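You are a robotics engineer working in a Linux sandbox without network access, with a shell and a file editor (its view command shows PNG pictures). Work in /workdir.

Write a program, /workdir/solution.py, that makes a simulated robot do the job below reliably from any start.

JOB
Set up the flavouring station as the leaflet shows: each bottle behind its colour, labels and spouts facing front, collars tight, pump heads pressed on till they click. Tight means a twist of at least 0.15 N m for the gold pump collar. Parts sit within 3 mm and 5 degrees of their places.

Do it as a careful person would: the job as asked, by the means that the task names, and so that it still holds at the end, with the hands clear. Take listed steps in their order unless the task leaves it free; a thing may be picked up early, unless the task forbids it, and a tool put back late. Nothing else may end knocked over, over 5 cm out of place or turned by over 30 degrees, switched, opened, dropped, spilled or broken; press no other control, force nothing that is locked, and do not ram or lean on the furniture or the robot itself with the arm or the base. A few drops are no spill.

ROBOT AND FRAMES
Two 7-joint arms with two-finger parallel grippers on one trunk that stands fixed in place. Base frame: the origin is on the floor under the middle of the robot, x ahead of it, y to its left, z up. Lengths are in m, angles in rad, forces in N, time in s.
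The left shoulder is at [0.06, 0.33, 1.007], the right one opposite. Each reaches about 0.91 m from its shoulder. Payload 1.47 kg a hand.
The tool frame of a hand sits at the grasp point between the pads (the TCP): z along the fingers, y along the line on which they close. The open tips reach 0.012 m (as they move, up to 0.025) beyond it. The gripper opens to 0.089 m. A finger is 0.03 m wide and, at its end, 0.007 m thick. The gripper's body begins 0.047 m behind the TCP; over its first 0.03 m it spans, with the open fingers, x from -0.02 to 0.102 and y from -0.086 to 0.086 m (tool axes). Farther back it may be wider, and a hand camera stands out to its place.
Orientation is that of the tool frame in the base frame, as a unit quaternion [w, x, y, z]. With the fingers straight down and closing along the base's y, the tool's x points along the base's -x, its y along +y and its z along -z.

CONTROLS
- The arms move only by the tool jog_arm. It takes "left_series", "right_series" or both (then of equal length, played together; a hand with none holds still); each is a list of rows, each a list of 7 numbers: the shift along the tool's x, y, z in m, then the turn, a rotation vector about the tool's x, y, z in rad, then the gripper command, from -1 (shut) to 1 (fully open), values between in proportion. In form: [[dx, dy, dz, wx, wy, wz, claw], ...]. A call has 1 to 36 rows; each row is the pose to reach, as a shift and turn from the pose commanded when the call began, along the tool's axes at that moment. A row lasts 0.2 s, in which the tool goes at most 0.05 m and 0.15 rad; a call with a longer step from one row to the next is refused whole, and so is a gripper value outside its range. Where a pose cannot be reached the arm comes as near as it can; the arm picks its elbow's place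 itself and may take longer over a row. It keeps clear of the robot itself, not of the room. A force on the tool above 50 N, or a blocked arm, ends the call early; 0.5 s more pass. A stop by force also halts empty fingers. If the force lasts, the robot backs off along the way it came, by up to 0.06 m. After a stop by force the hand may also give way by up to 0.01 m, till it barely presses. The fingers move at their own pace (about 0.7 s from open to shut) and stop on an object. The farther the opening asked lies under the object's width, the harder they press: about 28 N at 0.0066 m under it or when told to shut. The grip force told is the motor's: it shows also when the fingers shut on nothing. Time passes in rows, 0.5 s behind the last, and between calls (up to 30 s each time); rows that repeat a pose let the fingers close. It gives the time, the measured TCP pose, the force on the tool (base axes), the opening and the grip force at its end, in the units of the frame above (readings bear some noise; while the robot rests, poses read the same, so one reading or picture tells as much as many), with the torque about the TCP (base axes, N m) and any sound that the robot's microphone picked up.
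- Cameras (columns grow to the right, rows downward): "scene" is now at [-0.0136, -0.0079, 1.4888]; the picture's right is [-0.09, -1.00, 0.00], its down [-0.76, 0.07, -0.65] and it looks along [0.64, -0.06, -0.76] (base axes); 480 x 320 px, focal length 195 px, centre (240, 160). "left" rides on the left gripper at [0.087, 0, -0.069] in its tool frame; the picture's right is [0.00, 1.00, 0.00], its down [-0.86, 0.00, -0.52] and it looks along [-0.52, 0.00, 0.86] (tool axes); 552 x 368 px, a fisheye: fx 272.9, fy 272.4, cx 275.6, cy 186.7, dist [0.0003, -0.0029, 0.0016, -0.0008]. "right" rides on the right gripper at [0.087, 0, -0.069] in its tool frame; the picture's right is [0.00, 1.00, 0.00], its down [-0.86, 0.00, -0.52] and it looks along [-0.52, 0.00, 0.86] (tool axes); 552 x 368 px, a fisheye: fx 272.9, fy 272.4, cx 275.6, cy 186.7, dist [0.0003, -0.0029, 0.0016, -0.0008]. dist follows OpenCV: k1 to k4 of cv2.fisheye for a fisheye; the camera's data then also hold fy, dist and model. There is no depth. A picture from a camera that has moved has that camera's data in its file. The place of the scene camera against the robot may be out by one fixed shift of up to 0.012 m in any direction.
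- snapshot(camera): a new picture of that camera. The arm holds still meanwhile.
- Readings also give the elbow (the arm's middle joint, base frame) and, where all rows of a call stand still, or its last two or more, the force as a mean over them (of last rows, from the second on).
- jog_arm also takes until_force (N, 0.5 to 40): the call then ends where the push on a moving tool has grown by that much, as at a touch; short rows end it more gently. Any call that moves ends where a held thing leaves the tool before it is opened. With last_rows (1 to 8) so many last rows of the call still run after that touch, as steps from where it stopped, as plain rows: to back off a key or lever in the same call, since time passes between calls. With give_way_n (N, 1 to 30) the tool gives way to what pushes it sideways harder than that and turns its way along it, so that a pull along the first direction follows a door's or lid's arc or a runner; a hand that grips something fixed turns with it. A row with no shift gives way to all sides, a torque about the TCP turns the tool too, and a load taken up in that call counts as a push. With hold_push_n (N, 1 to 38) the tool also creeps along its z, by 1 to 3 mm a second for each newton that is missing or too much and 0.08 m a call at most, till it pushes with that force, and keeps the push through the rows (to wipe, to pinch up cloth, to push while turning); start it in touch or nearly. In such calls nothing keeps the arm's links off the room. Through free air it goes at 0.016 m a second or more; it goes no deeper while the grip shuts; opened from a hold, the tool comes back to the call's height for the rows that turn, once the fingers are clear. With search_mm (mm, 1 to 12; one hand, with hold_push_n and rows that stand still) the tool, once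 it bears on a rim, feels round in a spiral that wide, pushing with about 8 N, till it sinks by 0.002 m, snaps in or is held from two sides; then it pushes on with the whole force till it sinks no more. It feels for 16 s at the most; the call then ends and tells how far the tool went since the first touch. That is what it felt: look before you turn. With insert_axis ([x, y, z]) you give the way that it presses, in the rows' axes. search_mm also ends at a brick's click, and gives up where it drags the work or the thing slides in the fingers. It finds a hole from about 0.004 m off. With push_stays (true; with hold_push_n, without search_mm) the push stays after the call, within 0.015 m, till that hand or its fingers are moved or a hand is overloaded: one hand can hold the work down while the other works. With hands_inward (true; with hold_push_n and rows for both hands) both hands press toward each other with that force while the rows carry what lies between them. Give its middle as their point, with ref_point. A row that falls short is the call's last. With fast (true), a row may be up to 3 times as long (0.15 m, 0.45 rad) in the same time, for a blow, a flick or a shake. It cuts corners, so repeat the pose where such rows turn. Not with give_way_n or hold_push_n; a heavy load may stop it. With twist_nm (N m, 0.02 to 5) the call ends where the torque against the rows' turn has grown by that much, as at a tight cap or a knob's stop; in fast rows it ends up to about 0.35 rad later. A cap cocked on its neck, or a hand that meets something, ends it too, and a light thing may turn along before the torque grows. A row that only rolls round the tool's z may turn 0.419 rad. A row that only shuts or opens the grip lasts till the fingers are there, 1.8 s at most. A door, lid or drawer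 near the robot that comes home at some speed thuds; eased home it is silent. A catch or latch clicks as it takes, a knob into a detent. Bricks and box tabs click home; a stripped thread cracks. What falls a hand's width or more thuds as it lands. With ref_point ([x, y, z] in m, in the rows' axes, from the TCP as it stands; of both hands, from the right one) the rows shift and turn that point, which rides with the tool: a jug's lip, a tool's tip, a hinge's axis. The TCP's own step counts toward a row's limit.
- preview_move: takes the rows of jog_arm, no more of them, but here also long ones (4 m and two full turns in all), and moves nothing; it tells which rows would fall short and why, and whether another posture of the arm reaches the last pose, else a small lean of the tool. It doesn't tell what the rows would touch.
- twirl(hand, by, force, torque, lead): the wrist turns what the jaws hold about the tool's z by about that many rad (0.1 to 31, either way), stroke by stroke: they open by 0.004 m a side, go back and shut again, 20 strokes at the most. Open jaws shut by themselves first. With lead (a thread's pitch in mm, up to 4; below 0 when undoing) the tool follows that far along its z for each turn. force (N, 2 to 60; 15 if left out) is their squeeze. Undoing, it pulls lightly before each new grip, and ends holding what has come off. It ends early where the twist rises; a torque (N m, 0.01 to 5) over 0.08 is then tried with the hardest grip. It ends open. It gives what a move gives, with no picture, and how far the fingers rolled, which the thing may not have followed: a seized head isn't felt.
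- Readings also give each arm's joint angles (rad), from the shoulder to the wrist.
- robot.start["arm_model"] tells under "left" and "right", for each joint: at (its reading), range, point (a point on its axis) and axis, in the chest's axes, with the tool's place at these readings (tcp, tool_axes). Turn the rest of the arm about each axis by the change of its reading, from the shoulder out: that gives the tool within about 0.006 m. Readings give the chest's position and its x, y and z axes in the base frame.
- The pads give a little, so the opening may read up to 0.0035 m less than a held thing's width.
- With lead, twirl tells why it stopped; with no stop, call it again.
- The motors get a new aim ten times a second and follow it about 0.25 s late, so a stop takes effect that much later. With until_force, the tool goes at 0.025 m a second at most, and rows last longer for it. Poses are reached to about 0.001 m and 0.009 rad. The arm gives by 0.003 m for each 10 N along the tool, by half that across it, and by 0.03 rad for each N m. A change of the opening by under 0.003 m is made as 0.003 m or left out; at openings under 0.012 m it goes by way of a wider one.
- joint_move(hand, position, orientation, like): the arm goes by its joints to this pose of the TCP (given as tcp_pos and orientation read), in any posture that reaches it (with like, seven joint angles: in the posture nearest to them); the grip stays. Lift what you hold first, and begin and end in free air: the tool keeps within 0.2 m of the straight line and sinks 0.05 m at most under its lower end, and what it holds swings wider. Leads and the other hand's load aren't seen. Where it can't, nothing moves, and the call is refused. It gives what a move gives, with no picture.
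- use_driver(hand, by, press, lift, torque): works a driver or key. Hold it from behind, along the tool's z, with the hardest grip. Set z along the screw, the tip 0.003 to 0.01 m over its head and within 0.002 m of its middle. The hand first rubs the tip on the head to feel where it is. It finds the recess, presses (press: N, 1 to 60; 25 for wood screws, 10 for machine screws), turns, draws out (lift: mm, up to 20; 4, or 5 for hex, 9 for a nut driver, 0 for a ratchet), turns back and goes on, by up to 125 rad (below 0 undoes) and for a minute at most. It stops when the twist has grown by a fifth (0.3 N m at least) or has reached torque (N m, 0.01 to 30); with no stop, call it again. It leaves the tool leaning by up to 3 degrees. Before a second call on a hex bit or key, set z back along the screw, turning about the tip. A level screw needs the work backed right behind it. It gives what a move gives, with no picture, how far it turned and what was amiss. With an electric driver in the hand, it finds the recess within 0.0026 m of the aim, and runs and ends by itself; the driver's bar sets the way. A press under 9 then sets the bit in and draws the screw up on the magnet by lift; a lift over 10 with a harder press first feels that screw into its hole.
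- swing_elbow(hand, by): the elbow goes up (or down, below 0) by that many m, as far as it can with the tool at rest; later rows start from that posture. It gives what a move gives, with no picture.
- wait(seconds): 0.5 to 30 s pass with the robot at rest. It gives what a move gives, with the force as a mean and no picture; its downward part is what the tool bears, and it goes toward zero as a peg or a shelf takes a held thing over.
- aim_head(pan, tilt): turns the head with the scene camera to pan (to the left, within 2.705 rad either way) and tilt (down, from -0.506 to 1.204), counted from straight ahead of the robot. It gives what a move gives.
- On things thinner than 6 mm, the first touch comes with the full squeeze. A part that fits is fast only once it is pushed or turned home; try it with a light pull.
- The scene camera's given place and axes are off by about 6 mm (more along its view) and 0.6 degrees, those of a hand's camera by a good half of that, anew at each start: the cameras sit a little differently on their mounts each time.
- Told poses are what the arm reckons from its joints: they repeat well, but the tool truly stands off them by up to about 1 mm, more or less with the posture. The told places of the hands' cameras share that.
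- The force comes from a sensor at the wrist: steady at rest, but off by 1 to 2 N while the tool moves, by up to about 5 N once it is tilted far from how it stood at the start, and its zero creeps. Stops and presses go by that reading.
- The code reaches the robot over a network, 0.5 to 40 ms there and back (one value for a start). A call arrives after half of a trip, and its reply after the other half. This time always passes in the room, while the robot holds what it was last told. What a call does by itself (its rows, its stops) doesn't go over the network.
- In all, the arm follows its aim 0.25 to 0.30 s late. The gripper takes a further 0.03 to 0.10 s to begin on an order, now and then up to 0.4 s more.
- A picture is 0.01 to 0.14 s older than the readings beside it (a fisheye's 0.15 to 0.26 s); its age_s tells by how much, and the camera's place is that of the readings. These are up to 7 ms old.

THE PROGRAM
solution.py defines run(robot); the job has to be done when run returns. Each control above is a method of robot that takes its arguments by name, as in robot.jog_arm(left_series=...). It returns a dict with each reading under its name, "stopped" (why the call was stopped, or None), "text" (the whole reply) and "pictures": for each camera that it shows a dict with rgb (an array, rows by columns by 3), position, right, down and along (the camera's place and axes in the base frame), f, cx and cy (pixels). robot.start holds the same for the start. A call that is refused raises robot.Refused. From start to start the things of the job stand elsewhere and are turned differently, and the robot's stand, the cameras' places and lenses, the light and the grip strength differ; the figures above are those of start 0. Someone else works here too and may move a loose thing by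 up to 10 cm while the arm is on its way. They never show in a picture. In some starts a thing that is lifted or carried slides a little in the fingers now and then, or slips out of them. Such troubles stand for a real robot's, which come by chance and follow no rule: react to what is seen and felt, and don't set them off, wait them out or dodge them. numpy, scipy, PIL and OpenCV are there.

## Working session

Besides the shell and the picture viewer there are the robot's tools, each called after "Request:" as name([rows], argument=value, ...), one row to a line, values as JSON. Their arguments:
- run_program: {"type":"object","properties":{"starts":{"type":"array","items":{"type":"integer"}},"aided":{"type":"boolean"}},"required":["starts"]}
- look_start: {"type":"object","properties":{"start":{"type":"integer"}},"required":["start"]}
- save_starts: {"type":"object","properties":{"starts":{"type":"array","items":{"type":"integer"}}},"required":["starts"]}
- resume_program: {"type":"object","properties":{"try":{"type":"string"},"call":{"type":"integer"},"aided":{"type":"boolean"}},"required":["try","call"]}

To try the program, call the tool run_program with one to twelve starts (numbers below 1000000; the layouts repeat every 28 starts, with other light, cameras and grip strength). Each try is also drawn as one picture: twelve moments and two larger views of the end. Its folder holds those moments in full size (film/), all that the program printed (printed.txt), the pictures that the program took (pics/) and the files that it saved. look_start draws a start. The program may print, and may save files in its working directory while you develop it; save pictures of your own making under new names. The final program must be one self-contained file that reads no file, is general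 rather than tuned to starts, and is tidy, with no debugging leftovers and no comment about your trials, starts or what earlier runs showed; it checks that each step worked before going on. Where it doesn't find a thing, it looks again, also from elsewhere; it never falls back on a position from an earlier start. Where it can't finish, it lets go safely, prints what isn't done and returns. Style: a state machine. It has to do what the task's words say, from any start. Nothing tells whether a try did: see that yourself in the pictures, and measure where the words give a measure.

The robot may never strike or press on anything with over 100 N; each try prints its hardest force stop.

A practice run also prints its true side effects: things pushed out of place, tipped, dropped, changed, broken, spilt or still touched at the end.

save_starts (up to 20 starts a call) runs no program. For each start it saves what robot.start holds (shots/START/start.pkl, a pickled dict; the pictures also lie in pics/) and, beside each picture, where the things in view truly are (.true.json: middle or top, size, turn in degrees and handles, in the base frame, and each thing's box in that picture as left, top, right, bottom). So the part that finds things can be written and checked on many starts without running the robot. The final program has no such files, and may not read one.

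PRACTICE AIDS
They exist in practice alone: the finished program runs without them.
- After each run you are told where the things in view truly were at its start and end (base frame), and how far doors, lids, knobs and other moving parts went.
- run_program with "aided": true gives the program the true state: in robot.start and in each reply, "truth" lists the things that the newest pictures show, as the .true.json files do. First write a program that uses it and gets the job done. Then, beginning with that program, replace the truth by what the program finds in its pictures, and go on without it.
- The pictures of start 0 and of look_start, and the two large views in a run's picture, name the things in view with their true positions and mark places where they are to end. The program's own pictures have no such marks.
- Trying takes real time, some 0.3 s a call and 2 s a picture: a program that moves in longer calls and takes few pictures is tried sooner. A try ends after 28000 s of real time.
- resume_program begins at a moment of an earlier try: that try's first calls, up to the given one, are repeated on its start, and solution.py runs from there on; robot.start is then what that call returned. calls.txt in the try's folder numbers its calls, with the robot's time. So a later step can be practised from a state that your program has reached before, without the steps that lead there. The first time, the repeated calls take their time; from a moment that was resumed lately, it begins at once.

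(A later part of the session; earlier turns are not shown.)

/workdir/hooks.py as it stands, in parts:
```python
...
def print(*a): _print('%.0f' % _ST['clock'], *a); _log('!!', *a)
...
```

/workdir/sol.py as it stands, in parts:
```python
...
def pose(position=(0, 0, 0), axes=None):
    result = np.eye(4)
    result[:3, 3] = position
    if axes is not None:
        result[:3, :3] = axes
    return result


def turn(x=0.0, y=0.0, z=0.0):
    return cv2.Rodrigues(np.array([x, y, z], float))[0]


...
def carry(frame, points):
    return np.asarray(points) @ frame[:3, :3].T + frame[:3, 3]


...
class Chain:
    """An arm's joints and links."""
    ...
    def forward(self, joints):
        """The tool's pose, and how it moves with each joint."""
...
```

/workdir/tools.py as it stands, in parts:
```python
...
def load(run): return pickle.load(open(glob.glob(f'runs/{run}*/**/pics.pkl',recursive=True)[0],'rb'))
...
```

```bash
cd /workdir && cat src/p6_job.py; cat hooks.py mk.sh build.sh lg.sh
```

```text
# ---------------------------------------------------------------- the job

TABLE_GUESS = 0.75
STEPS = [(PAN, None), (GRATE, None), *((BOTTLES[colour], colour) for colour in POCKETS),
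         *((kind, colour) for kind in (PUMP, COLLAR, HEAD) for colour in POCKETS)]
ZONES = [(-60, 300), (-60, -300), (-190, 0), (-190, 300), (-190, -300)]
PROBES = [(0, 0)] + [(radius * np.cos(angle), radius * np.sin(angle))
                     for radius, angles in ((1.3, (90, 270, 0, 180, 45, 225, 135, 315)), (2.6, range(0, 360, 45)))
                     for angle in np.multiply(angles, DEG)]
MOST_SETBACKS = 6
TIGHT = 0.22


@dataclass(eq=False)
class Part:
    kind: Kind
    frame: np.ndarray


def title(step):
    kind, colour = step
    return f"{kind.name} on the {colour} bottle" if kind in (PUMP, COLLAR, HEAD) else kind.name


class Station:
    """The state machine. Each state is a method that gives the next state."""

    def __init__(self, robot):
        self.robot = robot
        self.arms = [Arm(robot, name) for name in ("left", "right")]
        self.stand = None        # the stand's pose, as last seen
        self.layout = None       # and as first seen
        self.loose = []          # parts that have been seen waiting
        self.done = []           # steps that are finished
        self.part = None         # the part being worked on
        self.in_hand = None      # its pose in the tool frame while it is held
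        self.grip = None         # the tool's pose at the part as it takes it
        self.put = None          # and as it puts it in its place
        self.target = None       # the pose in which the part is to be let go
        self.setbacks = 0

    def run(self):
        state = self.find_stand
        while state:
            try:
                state = state()
            except (Trouble, self.robot.Refused) as trouble:
                print(f"{state.__name__}: {trouble}")
                self.setbacks += 1
                state = self.recover if self.setbacks <= MOST_SETBACKS else self.give_up

    # -- what is where

    @property
    def step(self):
        return next((step for step in STEPS if step not in self.done), None)

    def seat(self, step):
        kind, colour = step
        sunk = {COLLAR: THREAD_LENGTH, HEAD: HEAD_TRAVEL}.get(kind, 0) * (step in self.done)
        return self.stand @ pose((kind.seat[0] * MM, POCKETS.get(colour, 0) * MM, kind.seat[1] * MM - sunk))

    def scene(self, *but):
        """The solids that are known, with their poses, but for the parts, steps and shapes given."""
        things = [(STAND, STAND, self.stand)] + [(step, step[0].solids, self.seat(step)) for step in self.done]
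        things += [(part, part.kind.solids, self.arm.tool @ self.in_hand if part is self.part and self.holding else part.frame)
                   for part in self.loose]
        return [(solids, frame) for thing, solids, frame in things if thing not in but]

    @property
    def holding(self):
        return self.in_hand is not None

    def height(self):
        """How far the held part is above its place."""
        return (self.arm.tool @ self.in_hand)[2, 3] - self.target[2, 3]

    # -- getting about

    def travel(self, goal, opening=None):
        """Takes the working hand, and what it holds, over everything to a pose."""
        arm = self.arm
        body = [(finger_shape(round(max(arm.asked, opening or 0, arm.opening), 3)) + HAND_BODY, np.eye(4))]
        if self.holding:
            body.append((self.part.kind.solids, self.in_hand))
            obstacles, floor = cloud(self.scene(self.part)), 0.02
        else:
            obstacles, floor = cloud(self.scene()), 0.16 if (PUMP, "blue") not in self.done else 0.05
        stops = route(arm.aim, goal, cloud(body), obstacles, self.stand[2, 3] + floor)
        pace = 0.035 if self.holding else 0.045
        if len(stops) > 1 and stops[-2][2, 3] > goal[2, 3] + 15 * MM:
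            arm.go(*stops[:-1], opening=opening, pace=pace)
            if arm.feel(goal[:3, 3] - arm.aim[:3, 3], 8, 5 * MM):
                raise Trouble("the hand met something on its way down")
            stops = [goal]
        arm.go(*stops, opening=opening, pace=pace)

    def take_arm(self, arm):
        if arm is not self.arm or np.abs(arm.joints[::2]).max() > 2:
            self.park()
        self.arm = arm

    def park(self):
        if distance(self.arm.aim, self.arm.home) > 0.01:
            self.travel(self.arm.home, FULL_OPENING)
        if np.abs(self.arm.joints[::2]).max() > 1.3:
            self.arm.unwind(self.arm.home)

    # -- looking

    def recognise(self, view, kind, frame, radius, others):
        """Settles a waiting part near a pose; gives how sure that is, and the pose."""
        turns = np.arange(-4, 4.1, 1 if kind in (PAN, GRATE) else 4) * DEG if kind.yaws else [0]
        middle = np.multiply(kind.pinch, MM) * UP
        if kind is GRATE:
            frame = sweep(view, kind.afar, frame, radius, 2 * MM, turns, others)[1]
            frame = sweep(view, kind.solids, frame, 8 * MM, MM, turns, others)[1]
            spread = (3, 3, 5, 3, 8, 3)
            frame = fit(view, kind.solids, frame, spread, others, middle=middle)[1]
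            return max((fit(view, kind.solids, frame @ pose((0, bars * 8 * MM, 0)), spread, others, (2, 2, 2), middle)
                        for bars in range(-2, 3)), key=lambda result: result[0])
        frame = sweep(view, kind.solids, frame, radius, 2 * MM, turns, others)[1]
        return fit(view, kind.solids, frame, (3, 3, 0.5, 0.1, 0.1, 4 if kind.yaws else 0.01), others, middle=middle)

    def spot(self, view, kind, centre, radius):
        """Notes the parts of a kind that a picture shows round a point."""
        wanted = sum(step[0] is kind and step not in self.done for step in STEPS)
        centre = np.r_[centre[:2], self.stand[2, 3] + kind.rests * MM]
        yaws = ((-15, 15) if kind is GRATE else (0,)) if kind.yaws else ()
        found = [self.recognise(view, kind, frame, 4 * MM, [])
                 for frame in search(view, kind.afar or kind.solids, centre, radius, yaws, wanted + 3)]
        for share, frame in sorted(found, key=lambda result: -result[0]):
            known = [part for part in self.loose if part.kind is kind]
            if share > 0.6 and len(known) < wanted and all(distance(frame, part.frame) > 0.022 for part in known):
                self.loose.append(Part(kind, frame))

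    def look_at(self, centre):
        self.take_arm(self.arms[0 if centre[1] > 0 else 1])
        yaw = np.arctan2(*(centre - self.arm.shoulder)[1::-1]) / 2
        self.travel(self.arm.facing(centre, yaw, (45 if centre[0] > 0.58 else 35) * DEG, 0.34), FULL_OPENING)
        return self.arm.view()

    def survey(self, zone, kinds):
        centre = carry(self.layout, np.r_[zone, 0] * MM)
        view = self.look_at(centre)
        for kind in kinds:
            self.spot(view, kind, centre, 0.21)

    def search_stand(self, view, centre):
        found = [fit(view, STAND, frame, (8, 8, 0.5 if self.layout is not None else 15, 0.1, 0.1, 4), reaches=(8, 5, 3, 2))
                 for frame in search(view, STAND, centre, 0.2, (0,), 3)]
        return max(found, key=lambda result: result[0], default=(0, None))

    def see_stand(self, view):
        """Brings the stand's pose up to date; tells whether it was still about where it had been."""
        share, frame = fit(view, STAND, self.stand, (2, 2, 0.5, 0.02, 0.02, 1), self.scene(STAND))
        if share < 0.6:
            share, frame = self.search_stand(view, self.stand[:3, 3])
        if share < 0.55:
            raise Trouble("the stand is not to be made out")
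        stayed = distance(frame, self.stand) < 5 * MM
        self.stand = pose(np.r_[frame[:2, 3], self.stand[2, 3]], turn(z=heading(frame)))
        return stayed

    def see_hold(self, view):
        """Finds how the part sits in the fingers."""
        kind, middle = self.part.kind, np.multiply(self.part.kind.pinch, MM)
        held = view.tool @ self.in_hand
        guess = held if kind.yaws else pose(held[:3, 3], turn(z=np.arctan2(*ahead(view.tool)[1::-1])))
        spread = {PAN: (0.3, 2, 0.5, 2, 0.2, 0.3), GRATE: (1, 1, 1, 1, 3, 2), HEAD: (1, 0.3, 1, 0.3, 2, 2),
                  COLLAR: (1, 0.3, 1, 0.3, 2, 0.01)}[kind]
        share, frame = fit(view, kind.held, guess, spread, reaches=(6, 4, 3, 2), middle=middle)
        if share > 0.5:
            self.in_hand = inverse(view.tool) @ frame @ pose(axes=guess[:3, :3].T @ held[:3, :3])

    def see_target(self, view):
        """Finds the part's place on the thing that takes it, which has some play of its own."""
        kind, colour = self.step
        self.target = self.seat(self.step)
        if kind in (GRATE, COLLAR, HEAD):
            host = (PAN, None) if kind is GRATE else (PUMP, colour)
            spread, middle = ((1, 1, 0.3, 0.1, 0.1, 0.4), (0, 0, 0)) if kind is GRATE else ((1, 1, 0.3, 0.1, 0.1, 0.01), (0, 0, 0.13))
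            share, frame = fit(view, host[0].solids, self.seat(host), spread, self.scene(host), middle=middle)
            if share > 0.5:
                self.target = pose(np.r_[frame[:2, 3], self.target[2, 3]], turn(z=heading(frame)))

    # -- states

    def find_stand(self):
        for arm in self.arms:
            arm.go(shifted(arm.aim, max(1.1 - arm.aim[2, 3], 0) * UP))
            arm.unwind(arm.home)
        for x, y, side in ((0.68, 0, 0), (0.68, 0, 1), (0.62, 0.25, 0), (0.62, -0.25, 1)):
            self.arm = arm = self.arms[side]
            centre = np.array([x, y, TABLE_GUESS])
            arm.go(arm.facing(centre, -arm.side * 20 * DEG, 45 * DEG, 0.38))
            share, frame = self.search_stand(arm.view(), centre)
            if share > 0.6:
                self.stand = pose(frame[:3, 3], turn(z=heading(frame)))
                return self.calibrate
            arm.go(arm.home)
        raise Trouble("the stand is nowhere to be seen")

    def calibrate(self):
        """Finds how the cameras sit on the hands, from the fingers and from the stand seen from several sides."""
        shots, errors = [], {}
        for arm in sorted(self.arms, key=lambda arm: arm is not self.arm):
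            self.take_arm(arm)
            pictures = []
            for yaw, tilt in ((-5, 50), (25, 40), (55, 45)):
                arm.go(arm.facing(carry(self.stand, (-0.02, 0, 0.02)), -arm.side * yaw * DEG, tilt * DEG, 0.3))
                pictures.append(arm.snapshot())
            arm.mount_error = np.eye(4)
            arm.mount_error = fit_fingers([arm.view(picture).with_fingers() for picture in pictures], arm.mount)
            shots += [(self.arms.index(arm), arm.view(picture)) for picture in pictures]
        sights = []
        for number, (side, view) in enumerate(shots):
            def seen(x, side=side, view=view):
                return inverse(view.camera @ screw(x[6 * side:6 * side + 6]))

            def stand(x, seen=seen, first=16 + 3 * number):
                return seen(x) @ shifted(self.stand @ screw([*x[12:15], 0, 0, x[15]]), x[first:first + 3])
            sights += [(view, STAND, stand, []),
                       (view.with_fingers(), finger_shape(view.opening), lambda x, seen=seen, view=view: seen(x) @ view.tool, [])]
        spread = ([3 * MM] * 3 + [0.35 * DEG] * 3) * 2 + [10 * MM] * 3 + [2 * DEG] + [0.5 * MM] * 3 * len(shots)
        x, shares = refine(sights, spread, (10, 7, 5, 3, 2, 2))
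        if min(shares[::2]) < 0.55:
            raise Trouble("the pictures of the stand do not agree")
        for side, arm in enumerate(self.arms):
            arm.mount_error = arm.mount_error @ screw(x[6 * side:6 * side + 6])
        self.layout = self.stand = self.stand @ screw([*x[12:15], 0, 0, x[15]])
        for kinds in sorted((list(BOTTLES.values()), [PUMP]), key=lambda kinds: -kinds[0].zone[1] * self.arm.side):
            self.survey(kinds[0].zone, kinds)
        return self.choose

    def choose(self):
        """Picks the part for the next step of the leaflet, looking round for it if need be."""
        if self.step is None:
            return self.finish
        kind = self.step[0]
        for zone in [kind.zone, *ZONES, None]:
            parts = [part for part in self.loose if part.kind is kind]
            if parts:
                self.part = max(parts, key=lambda part: part.frame[1, 3])
                return self.locate
            if zone:
                self.survey(zone, [kind])
        raise Trouble(f"no {kind.name} is to be seen")

    def locate(self):
        """Chooses a grip and has a close look at the part from just above it."""
        part, kind = self.part, self.part.kind
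        if not kind.yaws:
            part.frame = pose(part.frame[:3, 3])
        arm, self.grip, self.put = choose_grip(self.arms, kind, part.frame, self.seat(self.step), cloud(self.scene(part)))
        self.take_arm(arm)
        tool = part.frame @ self.grip
        self.travel(shifted(tool, (kind.standoff[1] * UP - kind.standoff[0] * ahead(tool)) * MM),
                    FULL_OPENING if kind is PAN else kind.opening * MM)
        view = arm.view()
        share, frame = self.recognise(view, kind, part.frame, 10 * MM, self.scene(part))
        if share < 0.55:
            self.loose.remove(part)
            self.spot(view, kind, part.frame[:3, 3], 0.12)
            raise Trouble(f"the {kind.name} is not where it was")
        part.frame = frame
        return self.grasp

    def grasp(self):
        arm, kind = self.arm, self.part.kind
        tool = self.part.frame @ self.grip
        top = cloud([(kind.solids, self.part.frame)])[:, 2].max() - carry(self.part.frame, np.multiply(kind.pinch, MM))[2]
        above = shifted(tool, (top + 6 * MM) * UP)
        arm.go(shifted(above, max(arm.aim[2, 3] - above[2, 3], 0) / 2 * UP), above, opening=kind.opening * MM, within=MM)
        if arm.feel(tool[:3, 3] - above[:3, 3], 6, 4 * MM) and arm.tool[2, 3] > tool[2, 3] + 3 * MM:
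            raise Trouble(f"the fingers met something on the way to the {kind.name}")
        arm.fingers(SHUT)
        self.check_hold()
        self.in_hand = inverse(arm.tool) @ self.part.frame
        centred = self.in_hand[:3, 3] - carry(self.in_hand, np.multiply(kind.pinch, MM))[1] * np.array([0, 1, 0])
        self.in_hand = pose(centred, self.grip[:3, :3].T)
        if not kind.yaws:
            self.in_hand = self.in_hand @ pose(axes=self.grip[:3, :3] @ self.put[:3, :3].T)
        arm.go(shifted(arm.aim, (55 if kind is PUMP else 20) * MM * UP), pace=0.015)
        self.check_hold()
        return self.bring

    def has_hold(self):
        width = self.part.kind.width
        return max(width - 3.5, 1) < self.arm.opening / MM < width + 3

    def check_hold(self):
        if not self.has_hold():
            raise Trouble(f"the fingers do not hold the {self.part.kind.name}")

    def over_seat(self, back, up):
        return shifted(self.seat(self.step), self.stand[:3, :3] @ (-back * MM, 0, up * MM)) @ inverse(self.in_hand)

    def bring(self):
        """Carries the part to the stand and looks at both, first from a way off and then from close by."""
        arm, kind = self.arm, self.part.kind
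        up = kind.mouth + (25 if kind in (PAN, GRATE) else 14)
        self.travel(self.over_seat(kind.approach[0], up))
        self.check_hold()
        view = arm.view()
        if not self.see_stand(view):
            return self.bring
        if kind.held:
            self.see_hold(view)
            arm.go(self.over_seat(kind.approach[1], up), self.over_seat(kind.approach[1], kind.mouth + 8), pace=0.025)
            view = arm.view()
            if kind in (PAN, GRATE):
                self.see_stand(view)
            self.see_hold(view)
        self.see_target(view)
        return self.insert

    def insert(self):
        """Lowers the part into its place; where it catches, lifts it a little and tries round about."""
        arm, kind = self.arm, self.part.kind
        clear = (kind.mouth + 4) * MM
        for x, y in PROBES:
            above = shifted(self.target, (x * MM, y * MM, clear)) @ inverse(self.in_hand)
            arm.go(shifted(arm.aim, max(above[2, 3] - arm.aim[2, 3], 0) * UP),
                   shifted(above, max(arm.aim[2, 3] - above[2, 3], 0) * UP), above, pace=0.025, within=0.8 * MM)
            self.check_hold()
            if self.height() < 20 * MM or not arm.feel(-(self.height() - 8 * MM) * UP, 3.5, 3 * MM):
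                arm.feel(-(self.height() + 4 * MM) * UP, 3.5, 1.5 * MM)
            if self.height() < kind.home * MM:
                return {COLLAR: self.tighten, HEAD: self.press}.get(kind, self.release)
            clear = self.height() + 3 * MM
        raise Trouble(f"the {kind.name} catches {self.height() / MM:.0f} mm above its place")

    def twist(self, axis):
        """The torque on the hand about the upright through a point."""
        return (self.arm.torque + np.cross(self.arm.tool[:3, 3] - axis, self.arm.force))[2]

    def tighten(self):
        """Screws the collar down stroke by stroke till it is tight."""
        arm = self.arm
        self.part.frame = rest = pose((arm.tool @ self.in_hand)[:3, 3])
        self.in_hand = None
        axis = rest[:3, 3]
        own = [step for step in self.done if step[1] == self.step[1]]
        tilt, low, high = choose_stroke(arm, shifted(rest, -THREAD_LENGTH * UP), cloud(self.scene(self.part, *own)))
        opening, turned = COLLAR.opening * MM, 0
        while turned < 5 * 2 * np.pi:
            sunk = min(THREAD_PITCH * turned / (2 * np.pi), THREAD_LENGTH)
            start = shifted(rest, -sunk * UP) @ grip_pose(COLLAR, high, tilt)
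            yaw = np.arctan2(*ahead(arm.aim)[1::-1])
            back = [about(axis, angle) @ arm.aim for angle in np.linspace(0, high - yaw, int(abs(high - yaw) / 0.14) + 2)]
            arm.play(back, [opening] * len(back))
            arm.go(start, within=MM)
            arm.fingers(SHUT)
            self.check_hold()
            idle = self.twist(axis)
            angles = np.linspace(0, high - low, int((high - low) / (6 * DEG)) + 2)[1:]
            stop = arm.play([shifted(about(axis, -angle) @ start, -(0.8 * MM + THREAD_PITCH * angle / (2 * np.pi)) * UP)
                             for angle in angles], twist_nm=0.2)
            turned += high - np.arctan2(*ahead(arm.tool)[1::-1])
            for _ in range(8 if stop else 0):
                if self.twist(axis) - idle > TIGHT:
                    return self.release
                arm.play([about(axis, -1 * DEG) @ arm.aim] * 3)
        raise Trouble("the collar does not get tight")

    def press(self):
        """Presses the head on, harder and harder, till it clicks."""
        arm = self.arm
        for force in (12, 18, 24, 30, 36):
            arm.play([arm.aim] * 6, hold_push_n=force, insert_axis=(-arm.aim[2, :3]).tolist())
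            if arm.heard:
                arm.play([shifted(arm.aim, 2 * MM * UP)] * 2)
                return self.release
        raise Trouble("the head does not click")

    def let_go(self):
        arm, kind = self.arm, self.part.kind
        arm.fingers(kind.opening * MM)
        self.in_hand = None
        tool = shifted(arm.aim, max(kind.standoff[1], 50) * MM * UP)
        arm.go(tool, shifted(tool, -kind.standoff[0] * MM * ahead(tool)), pace=0.03)

    def release(self):
        self.part.frame = self.target
        self.let_go()
        return self.verify

    def verify(self):
        """Looks whether the part is in its place."""
        step, kind = self.step, self.part.kind
        self.loose.remove(self.part)
        self.done.append(step)
        view = self.arm.view()
        self.see_stand(view)
        seat = self.seat(step)
        share, frame = fit(view, kind.solids, seat, (2, 2, 2, 1, 1, 2 if kind.yaws else 0.01), self.scene(step),
                           middle=np.multiply(kind.pinch, MM) * UP)
        self.seen = frame
        self.setbacks = 0
        for arm in self.arms:
            arm.handicap = 0
        return self.choose

    def recover(self):
        """Puts down what is held, gets the hand clear, and takes up the step afresh."""
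        arm = self.arm
        if self.layout is None:
            return self.find_stand
        arm.handicap += 10
        if self.holding and self.has_hold():
            tool = self.part.frame @ self.grip
            self.travel(shifted(tool, (55 if self.part.kind is PUMP else 20) * MM * UP))
            arm.feel(tool[:3, 3] - arm.aim[:3, 3] - 2 * MM * UP, 3.5)
            self.let_go()
        elif arm.opening < FULL_OPENING - 3 * MM and self.part:
            self.in_hand = None
            arm.fingers(self.part.kind.opening * MM)
            arm.go(shifted(arm.aim, 30 * MM * UP), pace=0.02)
        self.park()
        return self.choose

    def give_up(self):
        for step in STEPS:
            if step not in self.done:
                print(f"not done: {title(step)}")
        return None

    def finish(self):
        self.park()
        return None


def run(robot):
    Station(robot).run()


# ======== development hooks (not part of the final program)
import pickle as _pk, time as _tm, traceback as _tb
np.set_printoptions(precision=1, suppress=True, linewidth=220)
_LOG = open('log.txt', 'w'); _PICS = []; _ST = {'state': '', 'truth': [], 'clock': 0, 'n': 0}
_print = print
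def _log(*a): _print(*a, file=_LOG, flush=True)
def print(*a): _print('%.0f' % _ST['clock'], *a); _log('!!', *a)
class _Proxy:
    def __init__(s, r): s._r = r; s.start = r.start; s.Refused = r.Refused
    def __getattr__(s, k):
        def call(**kw):
            r = getattr(s._r, k)(**kw); _ST['n'] += 1; _ST['clock'] = r.get('clock', _ST['clock'])
            if k == 'snapshot':
                _ST['truth'] = r.get('truth') or []; S = _ST['S']; arm = S.arms[kw['camera'] == 'right']
                p = dict(r['pictures'][kw['camera']]); p.update(tag=_ST['state'], cam=kw['camera'], truth=r.get('truth'), tcp=arm.tool[:3, 3], R=arm.tool[:3, :3], opening=arm.opening,
                    told=arm.mount_told, mount=arm.mount, stand=S.stand, in_hand=S.in_hand, done=[STEPS.index(d) for d in S.done], loose=[(q.kind.name, q.frame) for q in S.loose], part=S.part and (S.part.kind.name, S.part.frame))
                p['rgb'] = cv2.imencode('.png', p['rgb'])[1]; _PICS.append(p); _log('  #%d pic %d' % (_ST['n'], len(_PICS) - 1))
            else:
                h = kw.get('hand') or ('left' if 'left_series' in kw else 'right')
                _log('  #%d %.1f %s %s n=%d %s' % (_ST['n'], _ST['clock'], k[:4], h[0], len(kw.get(h + '_series', [])), {a: b for a, b in kw.items() if a in ('until_force', 'twist_nm', 'hold_push_n', 'search_mm')} or ''),
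                     np.array(r[h + '_tcp_pos']) * 1e3, 'F', np.array(r[h + '_wrist_force']), 'T %.2f %.2f %.2f' % tuple(r[h + '_ft_torque']), 'op %.1f' % (r[h + '_opening'] * 1e3), 'J', np.array(r[h + '_joint angles']), (r['stopped'] or '')[:14] if 'changed by as much' in (r['stopped'] or '') else (r['stopped'] or '')[:250], r.get('heard') or '', *['%s=%s' % (a, str(b)[:200]) for a, b in r.items() if not a.startswith(('left_', 'right_', 'chest', 'head pan')) and a not in ('clock', 'stopped', 'text', 'pictures', 'truth', 'heard')])
            return r
        return call
_NAMES = {'drip pan': 'drip pan', 'grate': 'grate', 'orange bottle': 'caramel', 'green bottle': 'mint', 'red bottle': 'cherry', 'blue bottle': 'blueberry', 'pump': 'tube', 'collar': 'collar', 'head': 'head', 'stand': 'syrup stand'}
def _cmp(name, solids, F):
    P = carry(F, np.vstack([s.points for s in solids])); L = np.vstack([s.points for s in solids]); c = carry(F, (L.min(0) + L.max(0)) / 2)
    T = [t for t in _ST['truth'] if _NAMES[name] in t['name']]
    if not T: return '-'
    t = min(T, key=lambda t: np.linalg.norm(c - t['centre']))
    return '%s dyaw %.1f tilt %.1f/%s' % ((c - t['centre']) * 1e3, (heading(F) / DEG - t['yaw'] - 90 + 180) % 360 - 180, lean(F) / DEG, t['tilt'])
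def _wrap(name):
    f = getattr(Station, name)
    def g(s, *a):
        old = _ST['state']; _ST['state'] = name; t = _tm.process_time()
        if not a: _log(name.upper(), s.step and (s.step[0].name, s.step[1]))
        if name == 'see_hold': h0 = s.in_hand; _log('  hold0', _cmp(s.part.kind.name, s.part.kind.solids, a[0].tool @ h0))
        try: r = f(s, *a)
        finally: _ST['state'] = old
        if name in ('calibrate', 'see_stand'): _log('  stand', _cmp('stand', STAND, s.stand), *([np.r_[unscrew(q.mount_error)[:3] * 1e3, unscrew(q.mount_error)[3:] / DEG] for q in s.arms] if not a else []))
        if name == 'see_hold' or name == 'see_stand' and not s.part.kind.held:
            if s.in_hand is not None: _log('  hold', _cmp(s.part.kind.name, s.part.kind.solids, a[0].tool @ s.in_hand))
        if name == 'see_target': _log('  target', (s.target - s.seat(s.step))[:3, 3] * 1e3, _cmp('pump', PUMP.solids, shifted(s.seat((PUMP, s.step[1])), (s.target - s.seat(s.step))[:3, 3])) if s.step[0] in (COLLAR, HEAD) else '')
        if name == 'locate': _log('  part', s.part.kind.name, _cmp(s.part.kind.name, s.part.kind.solids, s.part.frame), s.arm.name, 'tilt %.0f yaw %.0f' % (np.arccos(-s.grip[2, 2]) / DEG, np.arctan2(*ahead(s.grip)[1::-1]) / DEG))
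        if name == 'insert': _log('  height %.1f' % (s.height() * 1e3))
        if name == 'verify' and s.done: _u = unscrew(inverse(s.seat(s.done[-1])) @ s.seen); _log('  placed', s.done[-1][0].name, _cmp(s.done[-1][0].name, s.done[-1][0].solids, s.seat(s.done[-1])), 'seen', _u[:3] * 1e3, _u[3:] / DEG)
        if _tm.process_time() - t > 3: _log('  cpu', name, round(_tm.process_time() - t, 1))
        return r
    g.__name__ = name; setattr(Station, name, g)
for _n in 'find_stand calibrate choose locate grasp bring insert tighten press release finish see_stand see_hold see_target verify recover inspect give_up'.split():
    if hasattr(Station, _n): _wrap(_n)
_fit = fit
def fit(view, solids, *a, **k):
    r = _fit(view, solids, *a, **k)
    if _ST['state'] in ('see_stand', 'see_hold', 'see_target', 'locate', 'verify', 'inspect'): _log('  share %.2f' % r[0])
    return r
def run(robot):
    S = _ST['S'] = Station(_Proxy(robot))
    try: S.run()
    except Exception: _log(_tb.format_exc()); _print(_tb.format_exc()[-600:])
    finally: _pk.dump(_PICS, open('pics.pkl', 'wb')); _print('done', len(S.done), 'of', len(STEPS), 'clock', _ST['clock'])
#!/bin/sh
cd /workdir && ./build.sh && cat sol.py hooks.py > solution.py && python3 -c "import solution"
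#!/bin/sh
cd /workdir && cat src/p[0-9]*.py > ${1:-sol.py}
#!/bin/sh
# lg.sh run from-pattern nlines
sed -E "s/(left|right) joints allow[^]]*\]//; s/stopped in row [0-9]+ \((left|right) hand\)=.*//; s/ +/ /g; s/'//g" runs/$1/log.txt | awk -v p="$2" -v k="${4:-1}" '$0~p{c++} c>=k' | head -${3:-40} | cut -c1-${W:-200}
```

Request:
run_program(starts=[0], aided=true)

```text
start 0: the program ran to its end; ended at 158 s after 152 calls; force stops 0; side effects: none; picture: runs/014_start0/film.png
truly, at the start (base frame, m): oak syrup stand middle [0.64, -0.095, 0.773], turned -90.0 degrees; square caramel bottle middle [0.617, 0.324, 0.816], turned -90.0 degrees; square mint bottle middle [0.617, 0.248, 0.816], turned -90.0 degrees; square cherry bottle middle [0.617, 0.172, 0.816], turned -90.0 degrees; square blueberry bottle middle [0.617, 0.096, 0.816], turned -90.0 degrees; dip tube pump middle [0.625, -0.295, 0.829], turned -90.0 degrees; dip tube pump middle [0.625, -0.365, 0.829], turned -90.0 degrees; dip tube pump middle [0.625, -0.435, 0.829], turned -90.0 degrees; dip tube pump middle [0.625, -0.505, 0.829], turned -90.0 degrees; black drip pan middle [0.555, -0.4, 0.762], turned -90.0 degrees; steel drip grate middle [0.477, -0.4, 0.773], turned -90.0 degrees; gold pump collar middle [0.545, 0.324, 0.764], turned -90.0 degrees; gold pump collar middle [0.545, 0.248, 0.764], turned -90.0 degrees; gold pump collar middle [0.545, 0.172, 0.764], turned -90.0 degrees; gold pump collar middle [0.545, 0.096, 0.764], turned -90.0 degrees; black pump head middle [0.478, 0.324, 0.765], turned -90.0 degrees
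truly, at the end (base frame, m): oak syrup stand middle [0.64, -0.095, 0.773], turned -90.0 degrees; square caramel bottle middle [0.617, 0.324, 0.816], turned -90.0 degrees; square mint bottle middle [0.617, 0.248, 0.816], turned -90.0 degrees; square cherry bottle middle [0.617, 0.172, 0.816], turned -90.0 degrees; square blueberry bottle middle [0.617, 0.096, 0.816], turned -90.0 degrees; dip tube pump middle [0.625, -0.295, 0.829], turned -90.0 degrees; dip tube pump middle [0.625, -0.365, 0.829], turned -90.0 degrees; dip tube pump middle [0.625, -0.435, 0.829], turned -90.0 degrees; dip tube pump middle [0.625, -0.505, 0.829], turned -90.0 degrees; black drip pan middle [0.555, -0.4, 0.762], turned -90.0 degrees; steel drip grate middle [0.477, -0.4, 0.773], turned -90.0 degrees; gold pump collar middle [0.545, 0.324, 0.764], turned -90.0 degrees; gold pump collar middle [0.545, 0.248, 0.764], turned -90.0 degrees; gold pump collar middle [0.545, 0.172, 0.764], turned -90.0 degrees; gold pump collar middle [0.545, 0.096, 0.764], turned -90.0 degrees; black pump head middle [0.478, 0.324, 0.765], turned -90.0 degrees
like [-0.03 -0.    0.04  0.01 -0.01 -0.01  0.01] miss [0.79 0.12] fk [-0.16  0.82  0.14]
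many [ 0.36  0.92  0.21  0.82  0.41  1.15 -1.22]
jm dt 0.9 dq 0.07 off like [-0.02 -0.    0.05  0.01 -0.05 -0.01  0.01] miss [0.81 0.12] fk [ 0.34 -0.03  0.97]
jm dt 1.3 dq 0.44 off like [-0.01 -0.    0.01  0.01 -0.01 -0.01  0.  ] miss [0.1  0.24] fk [-0.4  -0.08 -0.65]
jm dt 1.9 dq 0.27 off like [-0.01  0.    0.01  0.   -0.   -0.01  0.  ] miss [0.77 0.12] fk [ 0.15  0.09 -0.45]
jm dt 1.1 dq 0.19 off like [ 0.01  0.   -0.02 -0.    0.01  0.   -0.01] miss [1.21 0.06] fk [ 0.39 -0.85 -0.07]
[ 0.04  0.3   0.06  1.72  0.65  0.85 -1.33]
single rows [ 0.77  0.31 -0.49  1.78 -0.47  0.73  1.15]
back [ 0.02  0.3   0.08  1.72  0.64  0.85 -1.32]
jm dt 28.4 dq 0.00 off like [-0.02  0.    0.02 -0.   -0.01 -0.    0.  ] miss [0.3  0.31] fk [ 0.13 -0.07  0.57]
many [ 0.73  0.3  -0.44  1.78 -0.5   0.73  1.17]
jm dt 1.3 dq 0.39 off like [ 0.   -0.   -0.   -0.    0.01  0.   -0.01] miss [0.51 0.23] fk [0.01 0.06 0.31]
jm dt 1.8 dq 0.19 off like [-0.    0.    0.   -0.    0.01  0.   -0.01] miss [0.71 0.21] fk [-0.13  0.69 -0.19]
jm dt 1.1 dq 0.17 off like [-0.    0.    0.01 -0.   -0.    0.    0.  ] miss [0.83 0.15] fk [ 0.22  0.69 -0.44]
jm dt 3.3 dq 1.52 off like [-0.  0.  0.  0.  0. -0. -0.] miss [0.45 0.17] fk [-0.32 -0.24 -0.29]
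[-0.13 -0.41 -0.05  2.71  0.21  0.34 -0.36]
single rows [ 0.23  0.54  0.29  1.49 -0.3   0.54  0.22]
back [-0.12 -0.41 -0.05  2.71  0.2   0.33 -0.35]
jm dt 25.4 dq 0.00 off like [-0.   -0.    0.    0.   -0.01 -0.01  0.01] miss [0.62 0.29] fk [ 0.17 -0.68  0.55]
many [ 0.23  0.54  0.29  1.49 -0.29  0.53  0.2 ]
jm dt 1.1 dq 0.29 off like [-0.01 -0.    0.01 -0.   -0.01  0.    0.01] miss [0.3 0.3] fk [-0.15 -0.01  0.3 ]
jm dt 1.1 dq 0.25 off like [-0.01 -0.    0.01  0.   -0.01 -0.    0.01] miss [0.44 0.16] fk [0.16 0.18 1.05]
jm dt 1.0 dq 0.21 off like [-0.01 -0.    0.01 -0.   -0.01  0.    0.01] miss [1.01 0.16] fk [ 0.16 -0.09  0.44]
ion: [-0.065, 0.931, 0.205, 0.293]
right_wrist_force: [-0.2, 0.2, 0.1]
right_ft_torque: [-0.01, -0.03, -0.02]
right_opening: 0.0888
right_grasp_force: 0.0
right_joint angles: [1.497, 0.625, -1.346, 1.864, 1.101, 0.703, -0.771]
right_elbow: [0.1241, -0.1531, 1.2382]
chest position: [-0.0, 0.0001, 1.0071]
chest axes: [[1.0, 0.0, 0.0], [0.0, 1.0, 0.0], [0.0, 0.0, 1.0]]
head pan, tilt: [-0.089, 0.869] [1.497, 0.625, -1.346, 1.864, 1.101, 0.703, -0.771] 2.0999999999999943
[0.583, 0.209, -0.229, 1.948, 0.216, 0.387, -0.234] 3.9000000000000057
```

```bash
cd /workdir && head -30 runs/014_start0/printed.txt; ls runs/014_start0
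```

```text
jm dt 5.8 dq 0.70 off like [-0.02  0.    0.02 -0.    0.   -0.   -0.  ] miss [1.39 0.11] fk [-0.09 -0.35 -0.24]
[ 0.26 -0.12  0.    2.15 -0.04  0.84  0.15]
single rows [-0.03  0.38 -0.21  1.54  0.68  1.44 -1.98]
back [ 0.23 -0.12  0.03  2.15 -0.04  0.84  0.14]
jm dt 25.2 dq 0.00 off like [-0.03 -0.    0.03  0.    0.01  0.   -0.01] miss [0.4  0.14] fk [-0.01 -0.05  0.49]
many [-0.03  0.38 -0.21  1.54  0.68  1.44 -1.97]
jm dt 1.2 dq 0.28 off like [-0.   -0.    0.01  0.   -0.   -0.    0.01] miss [0.64 0.33] fk [-0.4   0.55 -0.11]
jm dt 0.8 dq 0.10 off like [-0.  0.  0. -0. -0.  0.  0.] miss [1.01 0.18] fk [ 0.07 -0.19  0.13]
jm dt 0.9 dq 0.09 off like [-0.  0.  0.  0.  0.  0.  0.] miss [0.51 0.18] fk [ 0.3   0.69 -0.24]
jm dt 1.8 dq 0.19 off like [-0.01  0.    0.01 -0.   -0.01  0.    0.  ] miss [1.77 0.12] fk [-0.26 -0.07 -0.7 ]
[-0.25  0.37  0.06  1.55  0.59  1.39 -1.92]
single rows [ 0.36  0.92  0.23  0.82  0.39  1.15 -1.22]
back [-0.28  0.37  0.1   1.56  0.57  1.38 -1.91]
jm dt 30.1 dq 0.00 off like [-0.03 -0.    0.04  0.01 -0.01 -0.01  0.01] miss [0.79 0.12] fk [-0.16  0.82  0.14]
many [ 0.36  0.92  0.21  0.82  0.41  1.15 -1.22]
jm dt 0.9 dq 0.07 off like [-0.02 -0.    0.05  0.01 -0.05 -0.01  0.01] miss [0.81 0.12] fk [ 0.34 -0.03  0.97]
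jm dt 1.3 dq 0.44 off like [-0.01 -0.    0.01  0.01 -0.01 -0.01  0.  ] miss [0.1  0.24] fk [-0.4  -0.08 -0.65]
jm dt 1.9 dq 0.27 off like [-0.01  0.    0.01  0.   -0.   -0.01  0.  ] miss [0.77 0.12] fk [ 0.15  0.09 -0.45]
jm dt 1.1 dq 0.19 off like [ 0.01  0.   -0.02 -0.    0.01  0.   -0.01] miss [1.21 0.06] fk [ 0.39 -0.85 -0.07]
[ 0.04  0.3   0.06  1.72  0.65  0.85 -1.33]
single rows [ 0.77  0.31 -0.49  1.78 -0.47  0.73  1.15]
back [ 0.02  0.3   0.08  1.72  0.64  0.85 -1.32]
jm dt 28.4 dq 0.00 off like [-0.02  0.    0.02 -0.   -0.01 -0.    0.  ] miss [0.3  0.31] fk [ 0.13 -0.07  0.57]
many [ 0.73  0.3  -0.44  1.78 -0.5   0.73  1.17]
jm dt 1.3 dq 0.39 off like [ 0.   -0.   -0.   -0.    0.01  0.   -0.01] miss [0.51 0.23] fk [0.01 0.06 0.31]
jm dt 1.8 dq 0.19 off like [-0.    0.    0.   -0.    0.01  0.   -0.01] miss [0.71 0.21] fk [-0.13  0.69 -0.19]
jm dt 1.1 dq 0.17 off like [-0.    0.    0.01 -0.   -0.    0.    0.  ] miss [0.83 0.15] fk [ 0.22  0.69 -0.44]
jm dt 3.3 dq 1.52 off like [-0.  0.  0.  0.  0. -0. -0.] miss [0.45 0.17] fk [-0.32 -0.24 -0.29]
[-0.13 -0.41 -0.05  2.71  0.21  0.34 -0.36]
single rows [ 0.23  0.54  0.29  1.49 -0.3   0.54  0.22]
calls.txt
film
film.png
ik.pkl
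pics
printed.txt
solution.py
```

```bash
cd /workdir && cat > t10.py <<'E'
import pickle, numpy as np
from sol import *
np.set_printoptions(precision=2, suppress=True, linewidth=200)
data, model = pickle.load(open('runs/014_start0/ik.pkl','rb'))
ch = Chain(model['right'], [0,0,1.0071])
A=[]
for kind,j0,fr,j1 in data:
    if kind!='one': continue
    dq=j1-j0
    if np.abs(dq).max()<0.02: continue
    J=ch.forward((j0+j1)/2)[1]
    n=np.linalg.svd(J)[2][-1]; n*=np.sign(n[0]+1e-9)
    A.append(n*dq)
    if len(A)%6==0: print(j0, dq, n, round(n@dq,3))
A=np.array(A); u,s,v=np.linalg.svd(A); print(s, v[-1]/v[-1][0], v[-2])
print(np.abs(A.sum(1)).mean(), np.abs(A).sum(1).mean())
E
python3 t10.py
```

```text
[ 0.23 -0.08 -0.12  2.14  0.29  0.8  -0.65] [-0.01  0.04 -0.04 -0.04  0.1   0.04 -0.22] [ 0.71 -0.01 -0.7   0.   -0.06 -0.01  0.04] 0.002
[ 0.06  0.23 -0.23  1.75  0.65  1.24 -1.74] [-0.04  0.05  0.   -0.07  0.02  0.07 -0.09] [ 0.64  0.04 -0.73 -0.02  0.18  0.1  -0.1 ] -0.002
[ 0.06  0.22 -0.23  1.76  0.65  1.23 -1.73] [ 0.03 -0.05  0.    0.08 -0.02 -0.08  0.11] [ 0.66  0.03 -0.73 -0.01  0.14  0.07 -0.09] -0.002
[ 0.23 -0.07 -0.12  2.13  0.29  0.8  -0.65] [ 0.01 -0.02  0.03  0.03 -0.08 -0.02  0.2 ] [ 0.71 -0.01 -0.69  0.   -0.09 -0.01  0.06] -0.0
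[-0.24  0.37  0.09  1.56  0.58  1.36 -1.89] [ 0.03 -0.    0.02  0.01  0.   -0.04  0.03] [ 0.6  -0.02 -0.74 -0.02  0.25  0.11 -0.14] -0.002
[ 0.04  0.5   0.21  1.45  0.55  1.12 -1.57] [ 0.06  0.06  0.01 -0.07 -0.02 -0.03  0.07] [ 0.52 -0.05 -0.72 -0.03  0.39  0.13 -0.2 ] -0.004
[ 0.36  0.92  0.23  0.82  0.39  1.15 -1.22] [-0.05 -0.08  0.01  0.14  0.02 -0.04 -0.05] [ 0.33 -0.05 -0.69 -0.03  0.59  0.11 -0.21] -0.003
[ 0.05  0.49  0.21  1.45  0.56  1.12 -1.57] [-0.07 -0.05 -0.01  0.06  0.02  0.03 -0.07] [ 0.55 -0.04 -0.72 -0.03  0.35  0.13 -0.18] -0.005
[-0.25  0.36  0.12  1.57  0.58  1.35 -1.88] [-0.03  0.   -0.01 -0.01 -0.    0.03 -0.03] [ 0.6  -0.02 -0.74 -0.02  0.25  0.11 -0.14] -0.001
[ 0.21  0.2  -0.03  1.92  0.52  0.5  -0.8 ] [ 0.06 -0.01 -0.04  0.03 -0.12 -0.06  0.22] [ 0.65  0.01 -0.69 -0.02  0.25  0.05 -0.17] -0.005
[ 0.65  0.22 -0.41  1.92 -0.37  0.49  0.73] [ 0.04  0.02 -0.03 -0.03 -0.05  0.06  0.15] [ 0.63  0.06 -0.68  0.02  0.3  -0.06 -0.2 ] -0.002
[ 0.72  0.26 -0.46  1.85 -0.45  0.62  0.99] [-0.03 -0.02  0.02  0.03  0.03 -0.06 -0.11] [ 0.63  0.07 -0.69  0.02  0.3  -0.07 -0.19] -0.001
[ 0.32  0.18 -0.11  1.97  0.22  0.38 -0.29] [-0.08  0.01  0.07 -0.02  0.16  0.05 -0.27] [ 0.65  0.01 -0.68 -0.01  0.27  0.04 -0.19] -0.005
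[ 0.04  0.28  0.07  1.76  0.63  0.79 -1.25] [-0.02  0.02  0.01 -0.04  0.01  0.06 -0.07] [ 0.62 -0.01 -0.72 -0.02  0.26  0.1  -0.15] -0.001
[-0.05 -0.18  0.17  2.48  0.14  0.3  -0.13] [ 0.    0.07  0.06 -0.09 -0.07  0.    0.08] [ 0.66  0.02 -0.67  0.01 -0.27 -0.01  0.2 ] 0.002
[ 0.13  0.33  0.29  1.81 -0.26  0.43  0.22] [ 0.04  0.08  0.   -0.11 -0.02  0.04  0.  ] [ 0.55 -0.07 -0.62  0.02  0.46 -0.05 -0.3 ] -0.001
[ 0.13  0.33  0.29  1.81 -0.25  0.42  0.22] [-0.04 -0.08  0.    0.12  0.03 -0.04 -0.02] [ 0.6  -0.05 -0.64  0.02  0.4  -0.04 -0.27] 0.001
[-0.05 -0.19  0.18  2.48  0.15  0.29 -0.14] [-0.01 -0.06 -0.06  0.07  0.04  0.01 -0.06] [ 0.61  0.02 -0.64  0.01 -0.38 -0.02  0.28] 0.001
[0.4  0.2  0.06 0.04 0.02 0.02 0.01] [  1.    11.37   1.95  17.38  -4.23 -11.13   6.52] [ 0.09 -0.57  0.1   0.67  0.3   0.34 -0.06]
0.0026491100448566246 0.06849979492608001
```

```bash
cd /workdir && cat t9.py; cat dev.py | head -60; python3 - <<'E'
import pickle, numpy as np
np.set_printoptions(precision=3, suppress=True, linewidth=200)
data, model = pickle.load(open('runs/014_start0/ik.pkl','rb'))
from sol import *
ch = Chain(model['right'], [0,0,1.0071])
frame=np.eye(4)
for point, axis, angle in zip(ch.points, ch.axes, -ch.at):
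    print(carry(frame, point), frame[:3,:3]@axis)
    swing = turn(*axis * angle); frame = frame @ pose(point - swing @ point, swing)
print(frame@ch.end)
E
```

```text
# planner on all layouts
from dev import *
class FA:
    def __init__(s,side): s.side=side; s.shoulder=np.array([.06,side*.33,1.007]); s.handicap=0; s.name='LR'[side<0]
    slack=Arm.slack
arms=[FA(1),FA(-1)]
import sys
seen=set()
for st in range(28):
    T=truth(st); g=lambda n:sorted([t for t in T if n in t['name']],key=lambda t:-t['centre'][1])
    S0=Station.__new__(Station); S0.stand=tpose(g('syrup stand')[0]); S0.done=[]
    key=tuple(S0.stand[:2,3].round(3))+tuple(g('caramel')[0]['centre'][:2])+tuple(g('tube')[0]['centre'][:2])
    if key in seen: continue
    seen.add(key)
    loose=[Part(PAN,tpose(g('drip pan')[0])),Part(GRATE,tpose(g('grate')[0]))]
    for c,n in zip(POCKETS,('caramel','mint','cherry','blueberry')): loose.append(Part(BOTTLES[c],tpose(g(n)[0])))
    loose+=[Part(PUMP,tpose(t)) for t in g('tube')]+[Part(COLLAR,tpose(t)) for t in g('collar')]
    loose+=[Part(HEAD,shifted(tpose(t),(-.0455,0,0))) for t in g('collar')]
    for q in loose:
        if abs(heading(q.frame))>2: q.frame=q.frame@pose(axes=turn(z=np.pi))
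    S0.loose=loose; out=[]
    for step in STEPS:
        part=max([q for q in S0.loose if q.kind is step[0]],key=lambda q:q.frame[1,3]); fr=part.frame if part.kind.yaws else pose(part.frame[:3,3])
        try:
            a,gr,put=choose_grip(arms,part.kind,fr,S0.seat(step),cloud(S0.scene(part)))
            out.append('%s%d:%d/%d'%(a.name,round(np.arccos(-gr[2,2])/DEG),a.slack(fr@gr)*1e3,a.slack(S0.seat(step)@put)*1e3))
        except Trouble: out.append('XXX')
        S0.loose.remove(part); S0.done.append(step)
    print(st,key[:2],' '.join(out))
from tools import *
import sol as S
from sol import *
np.set_printoptions(precision=2,suppress=True,linewidth=200)
def campose(p): return pose(p['position'],Rotation.from_matrix(np.array([p[k] for k in('right','down','along')]).T).as_matrix())
def told(P,h):
    L=[inverse(pose(p['tcp'],p['R']))@campose(p) for p in P if p['cam']==h]
    return L[0]@screw(np.mean([unscrew(inverse(L[0])@l) for l in L],0))
def view(p,T,M=None): return View(p,T,T if M is None else M,p['opening'])
def tpose(t):
    return pose([*t['centre'][:2],t['foot_top_z'][0]],turn(z=(t['yaw']+90)*DEG))
def find_t(P,name):
    out={}
    for p in P:
        for t in p['truth'] or []:
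            if name in t['name']: out[tuple(t['centre'])]=t
    return list(out.values())
def draw(v,items,f=3,roi=None,gamma=0.8,reach=2):
    im=up(np.ascontiguousarray(v.rgb[:,:,::-1]),f); im=(255*(im/255.)**gamma).astype(np.uint8)
    allp=[]
    for solids,frame,others in items:
        o=Outline(v,solids,frame,others); off,c=o.measure(v,reach); allp.append(o.pixels)
        for q,n,d,cc in zip(o.pixels,o.normals,off,c):
            a=((q+.5)*f-.5); col=(0,255,0) if cc>.5 and abs(d)<.5 else (0,255,255) if cc>.5 and abs(d)<1 else (0,0,255)
            cv2.circle(im,tuple((a*16).astype(int)),16,col,-1,cv2.LINE_AA,4)
    if roi=='auto':
        q=np.vstack(allp)
        if len(q):
            a=np.maximum(q.min(0)-15,0).astype(int); b=(q.max(0)+15).astype(int); im=im[a[1]*f:b[1]*f,a[0]*f:b[0]*f]
    elif roi: im=im[roi[1]*f:roi[3]*f,roi[0]*f:roi[2]*f]
    return im
from scipy.spatial import cKDTree
def bundle(sights,makers,dims,dsig,groups,reaches=(5,4,3,2,2,2)):
    """sights: (view,makerkey,arg,[group keys],place(*xs),others(*xs)); makers[key](dims,arg)->solids; groups: key->sigma array"""
    dims=dict(dims); names=list(dsig); idx={}; n=len(names)
    for k,s in groups.items(): idx[k]=np.arange(n,n+len(s)); n+=len(s)
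    sig=np.r_[[dsig[k] for k in names],np.concatenate([np.array(s,float) for s in groups.values()])]
    x=np.zeros(n); d0=dict(dims)
    for reach in reaches:
        cur={**d0,**{k:d0[k]+x[i]*sig[i] for i,k in enumerate(names)}}
        cache={}; rows=[]
        for v,mk,arg,gs,place,others in sights:
            if (mk,arg) not in cache:
                base=makers[mk](cur,arg); pert=[]
                P0=np.vstack([s.points for s in base]); T0=0
                for k in names:
                    sh=makers[mk]({**cur,k:cur[k]+0.1},arg); D=[]
                    for a,b in zip(base,sh):
                        dd=np.zeros_like(a.points)
                        if True:
                            _,j=cKDTree(np.c_[b.points,0.01*np.abs(b.marks[1])]).query(np.c_[a.points,0.01*np.abs(a.marks[1])])
                            dd=b.points[j]-a.points; dd-=(dd*b.marks[1][j]).sum(1)[:,None]*b.marks[1][j]; dd[np.linalg.norm(dd,axis=1)>0.0003]=0
                        D.append(dd/0.1)
                    pert.append(np.vstack(D))
                cache[mk,arg]=base,cKDTree(P0),pert
            base,tree,pert=cache[mk,arg]
            xs=lambda x:[x[idx[g]]*sig[idx[g]] for g in gs]
            F=place(*xs(x)); o=Outline(v,base,F,others(*xs(x)))
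            if len(o.points)<5: continue
            off,c=o.measure(v,reach); j=tree.query(o.points)[1]
[ 0.06  -0.33   1.007] [0. 0. 1.]
[ 0.06  -0.33   1.007] [-0.  1.  0.]
[ 0.06 -0.33  1.3 ] [0. 0. 1.]
[ 0.113 -0.33   1.3  ] [-0.  1.  0.]
[ 0.035 -0.33   1.643] [ 0. -0.  1.]
[ 0.035 -0.33   1.643] [0. 1. 0.]
[-0.041 -0.33   1.74 ] [ 0. -0.  1.]
[[-1.    -0.     0.    -0.041]
 [ 0.    -1.    -0.    -0.33 ]
 [ 0.    -0.     1.     1.889]
 [ 0.     0.     0.     1.   ]]
```

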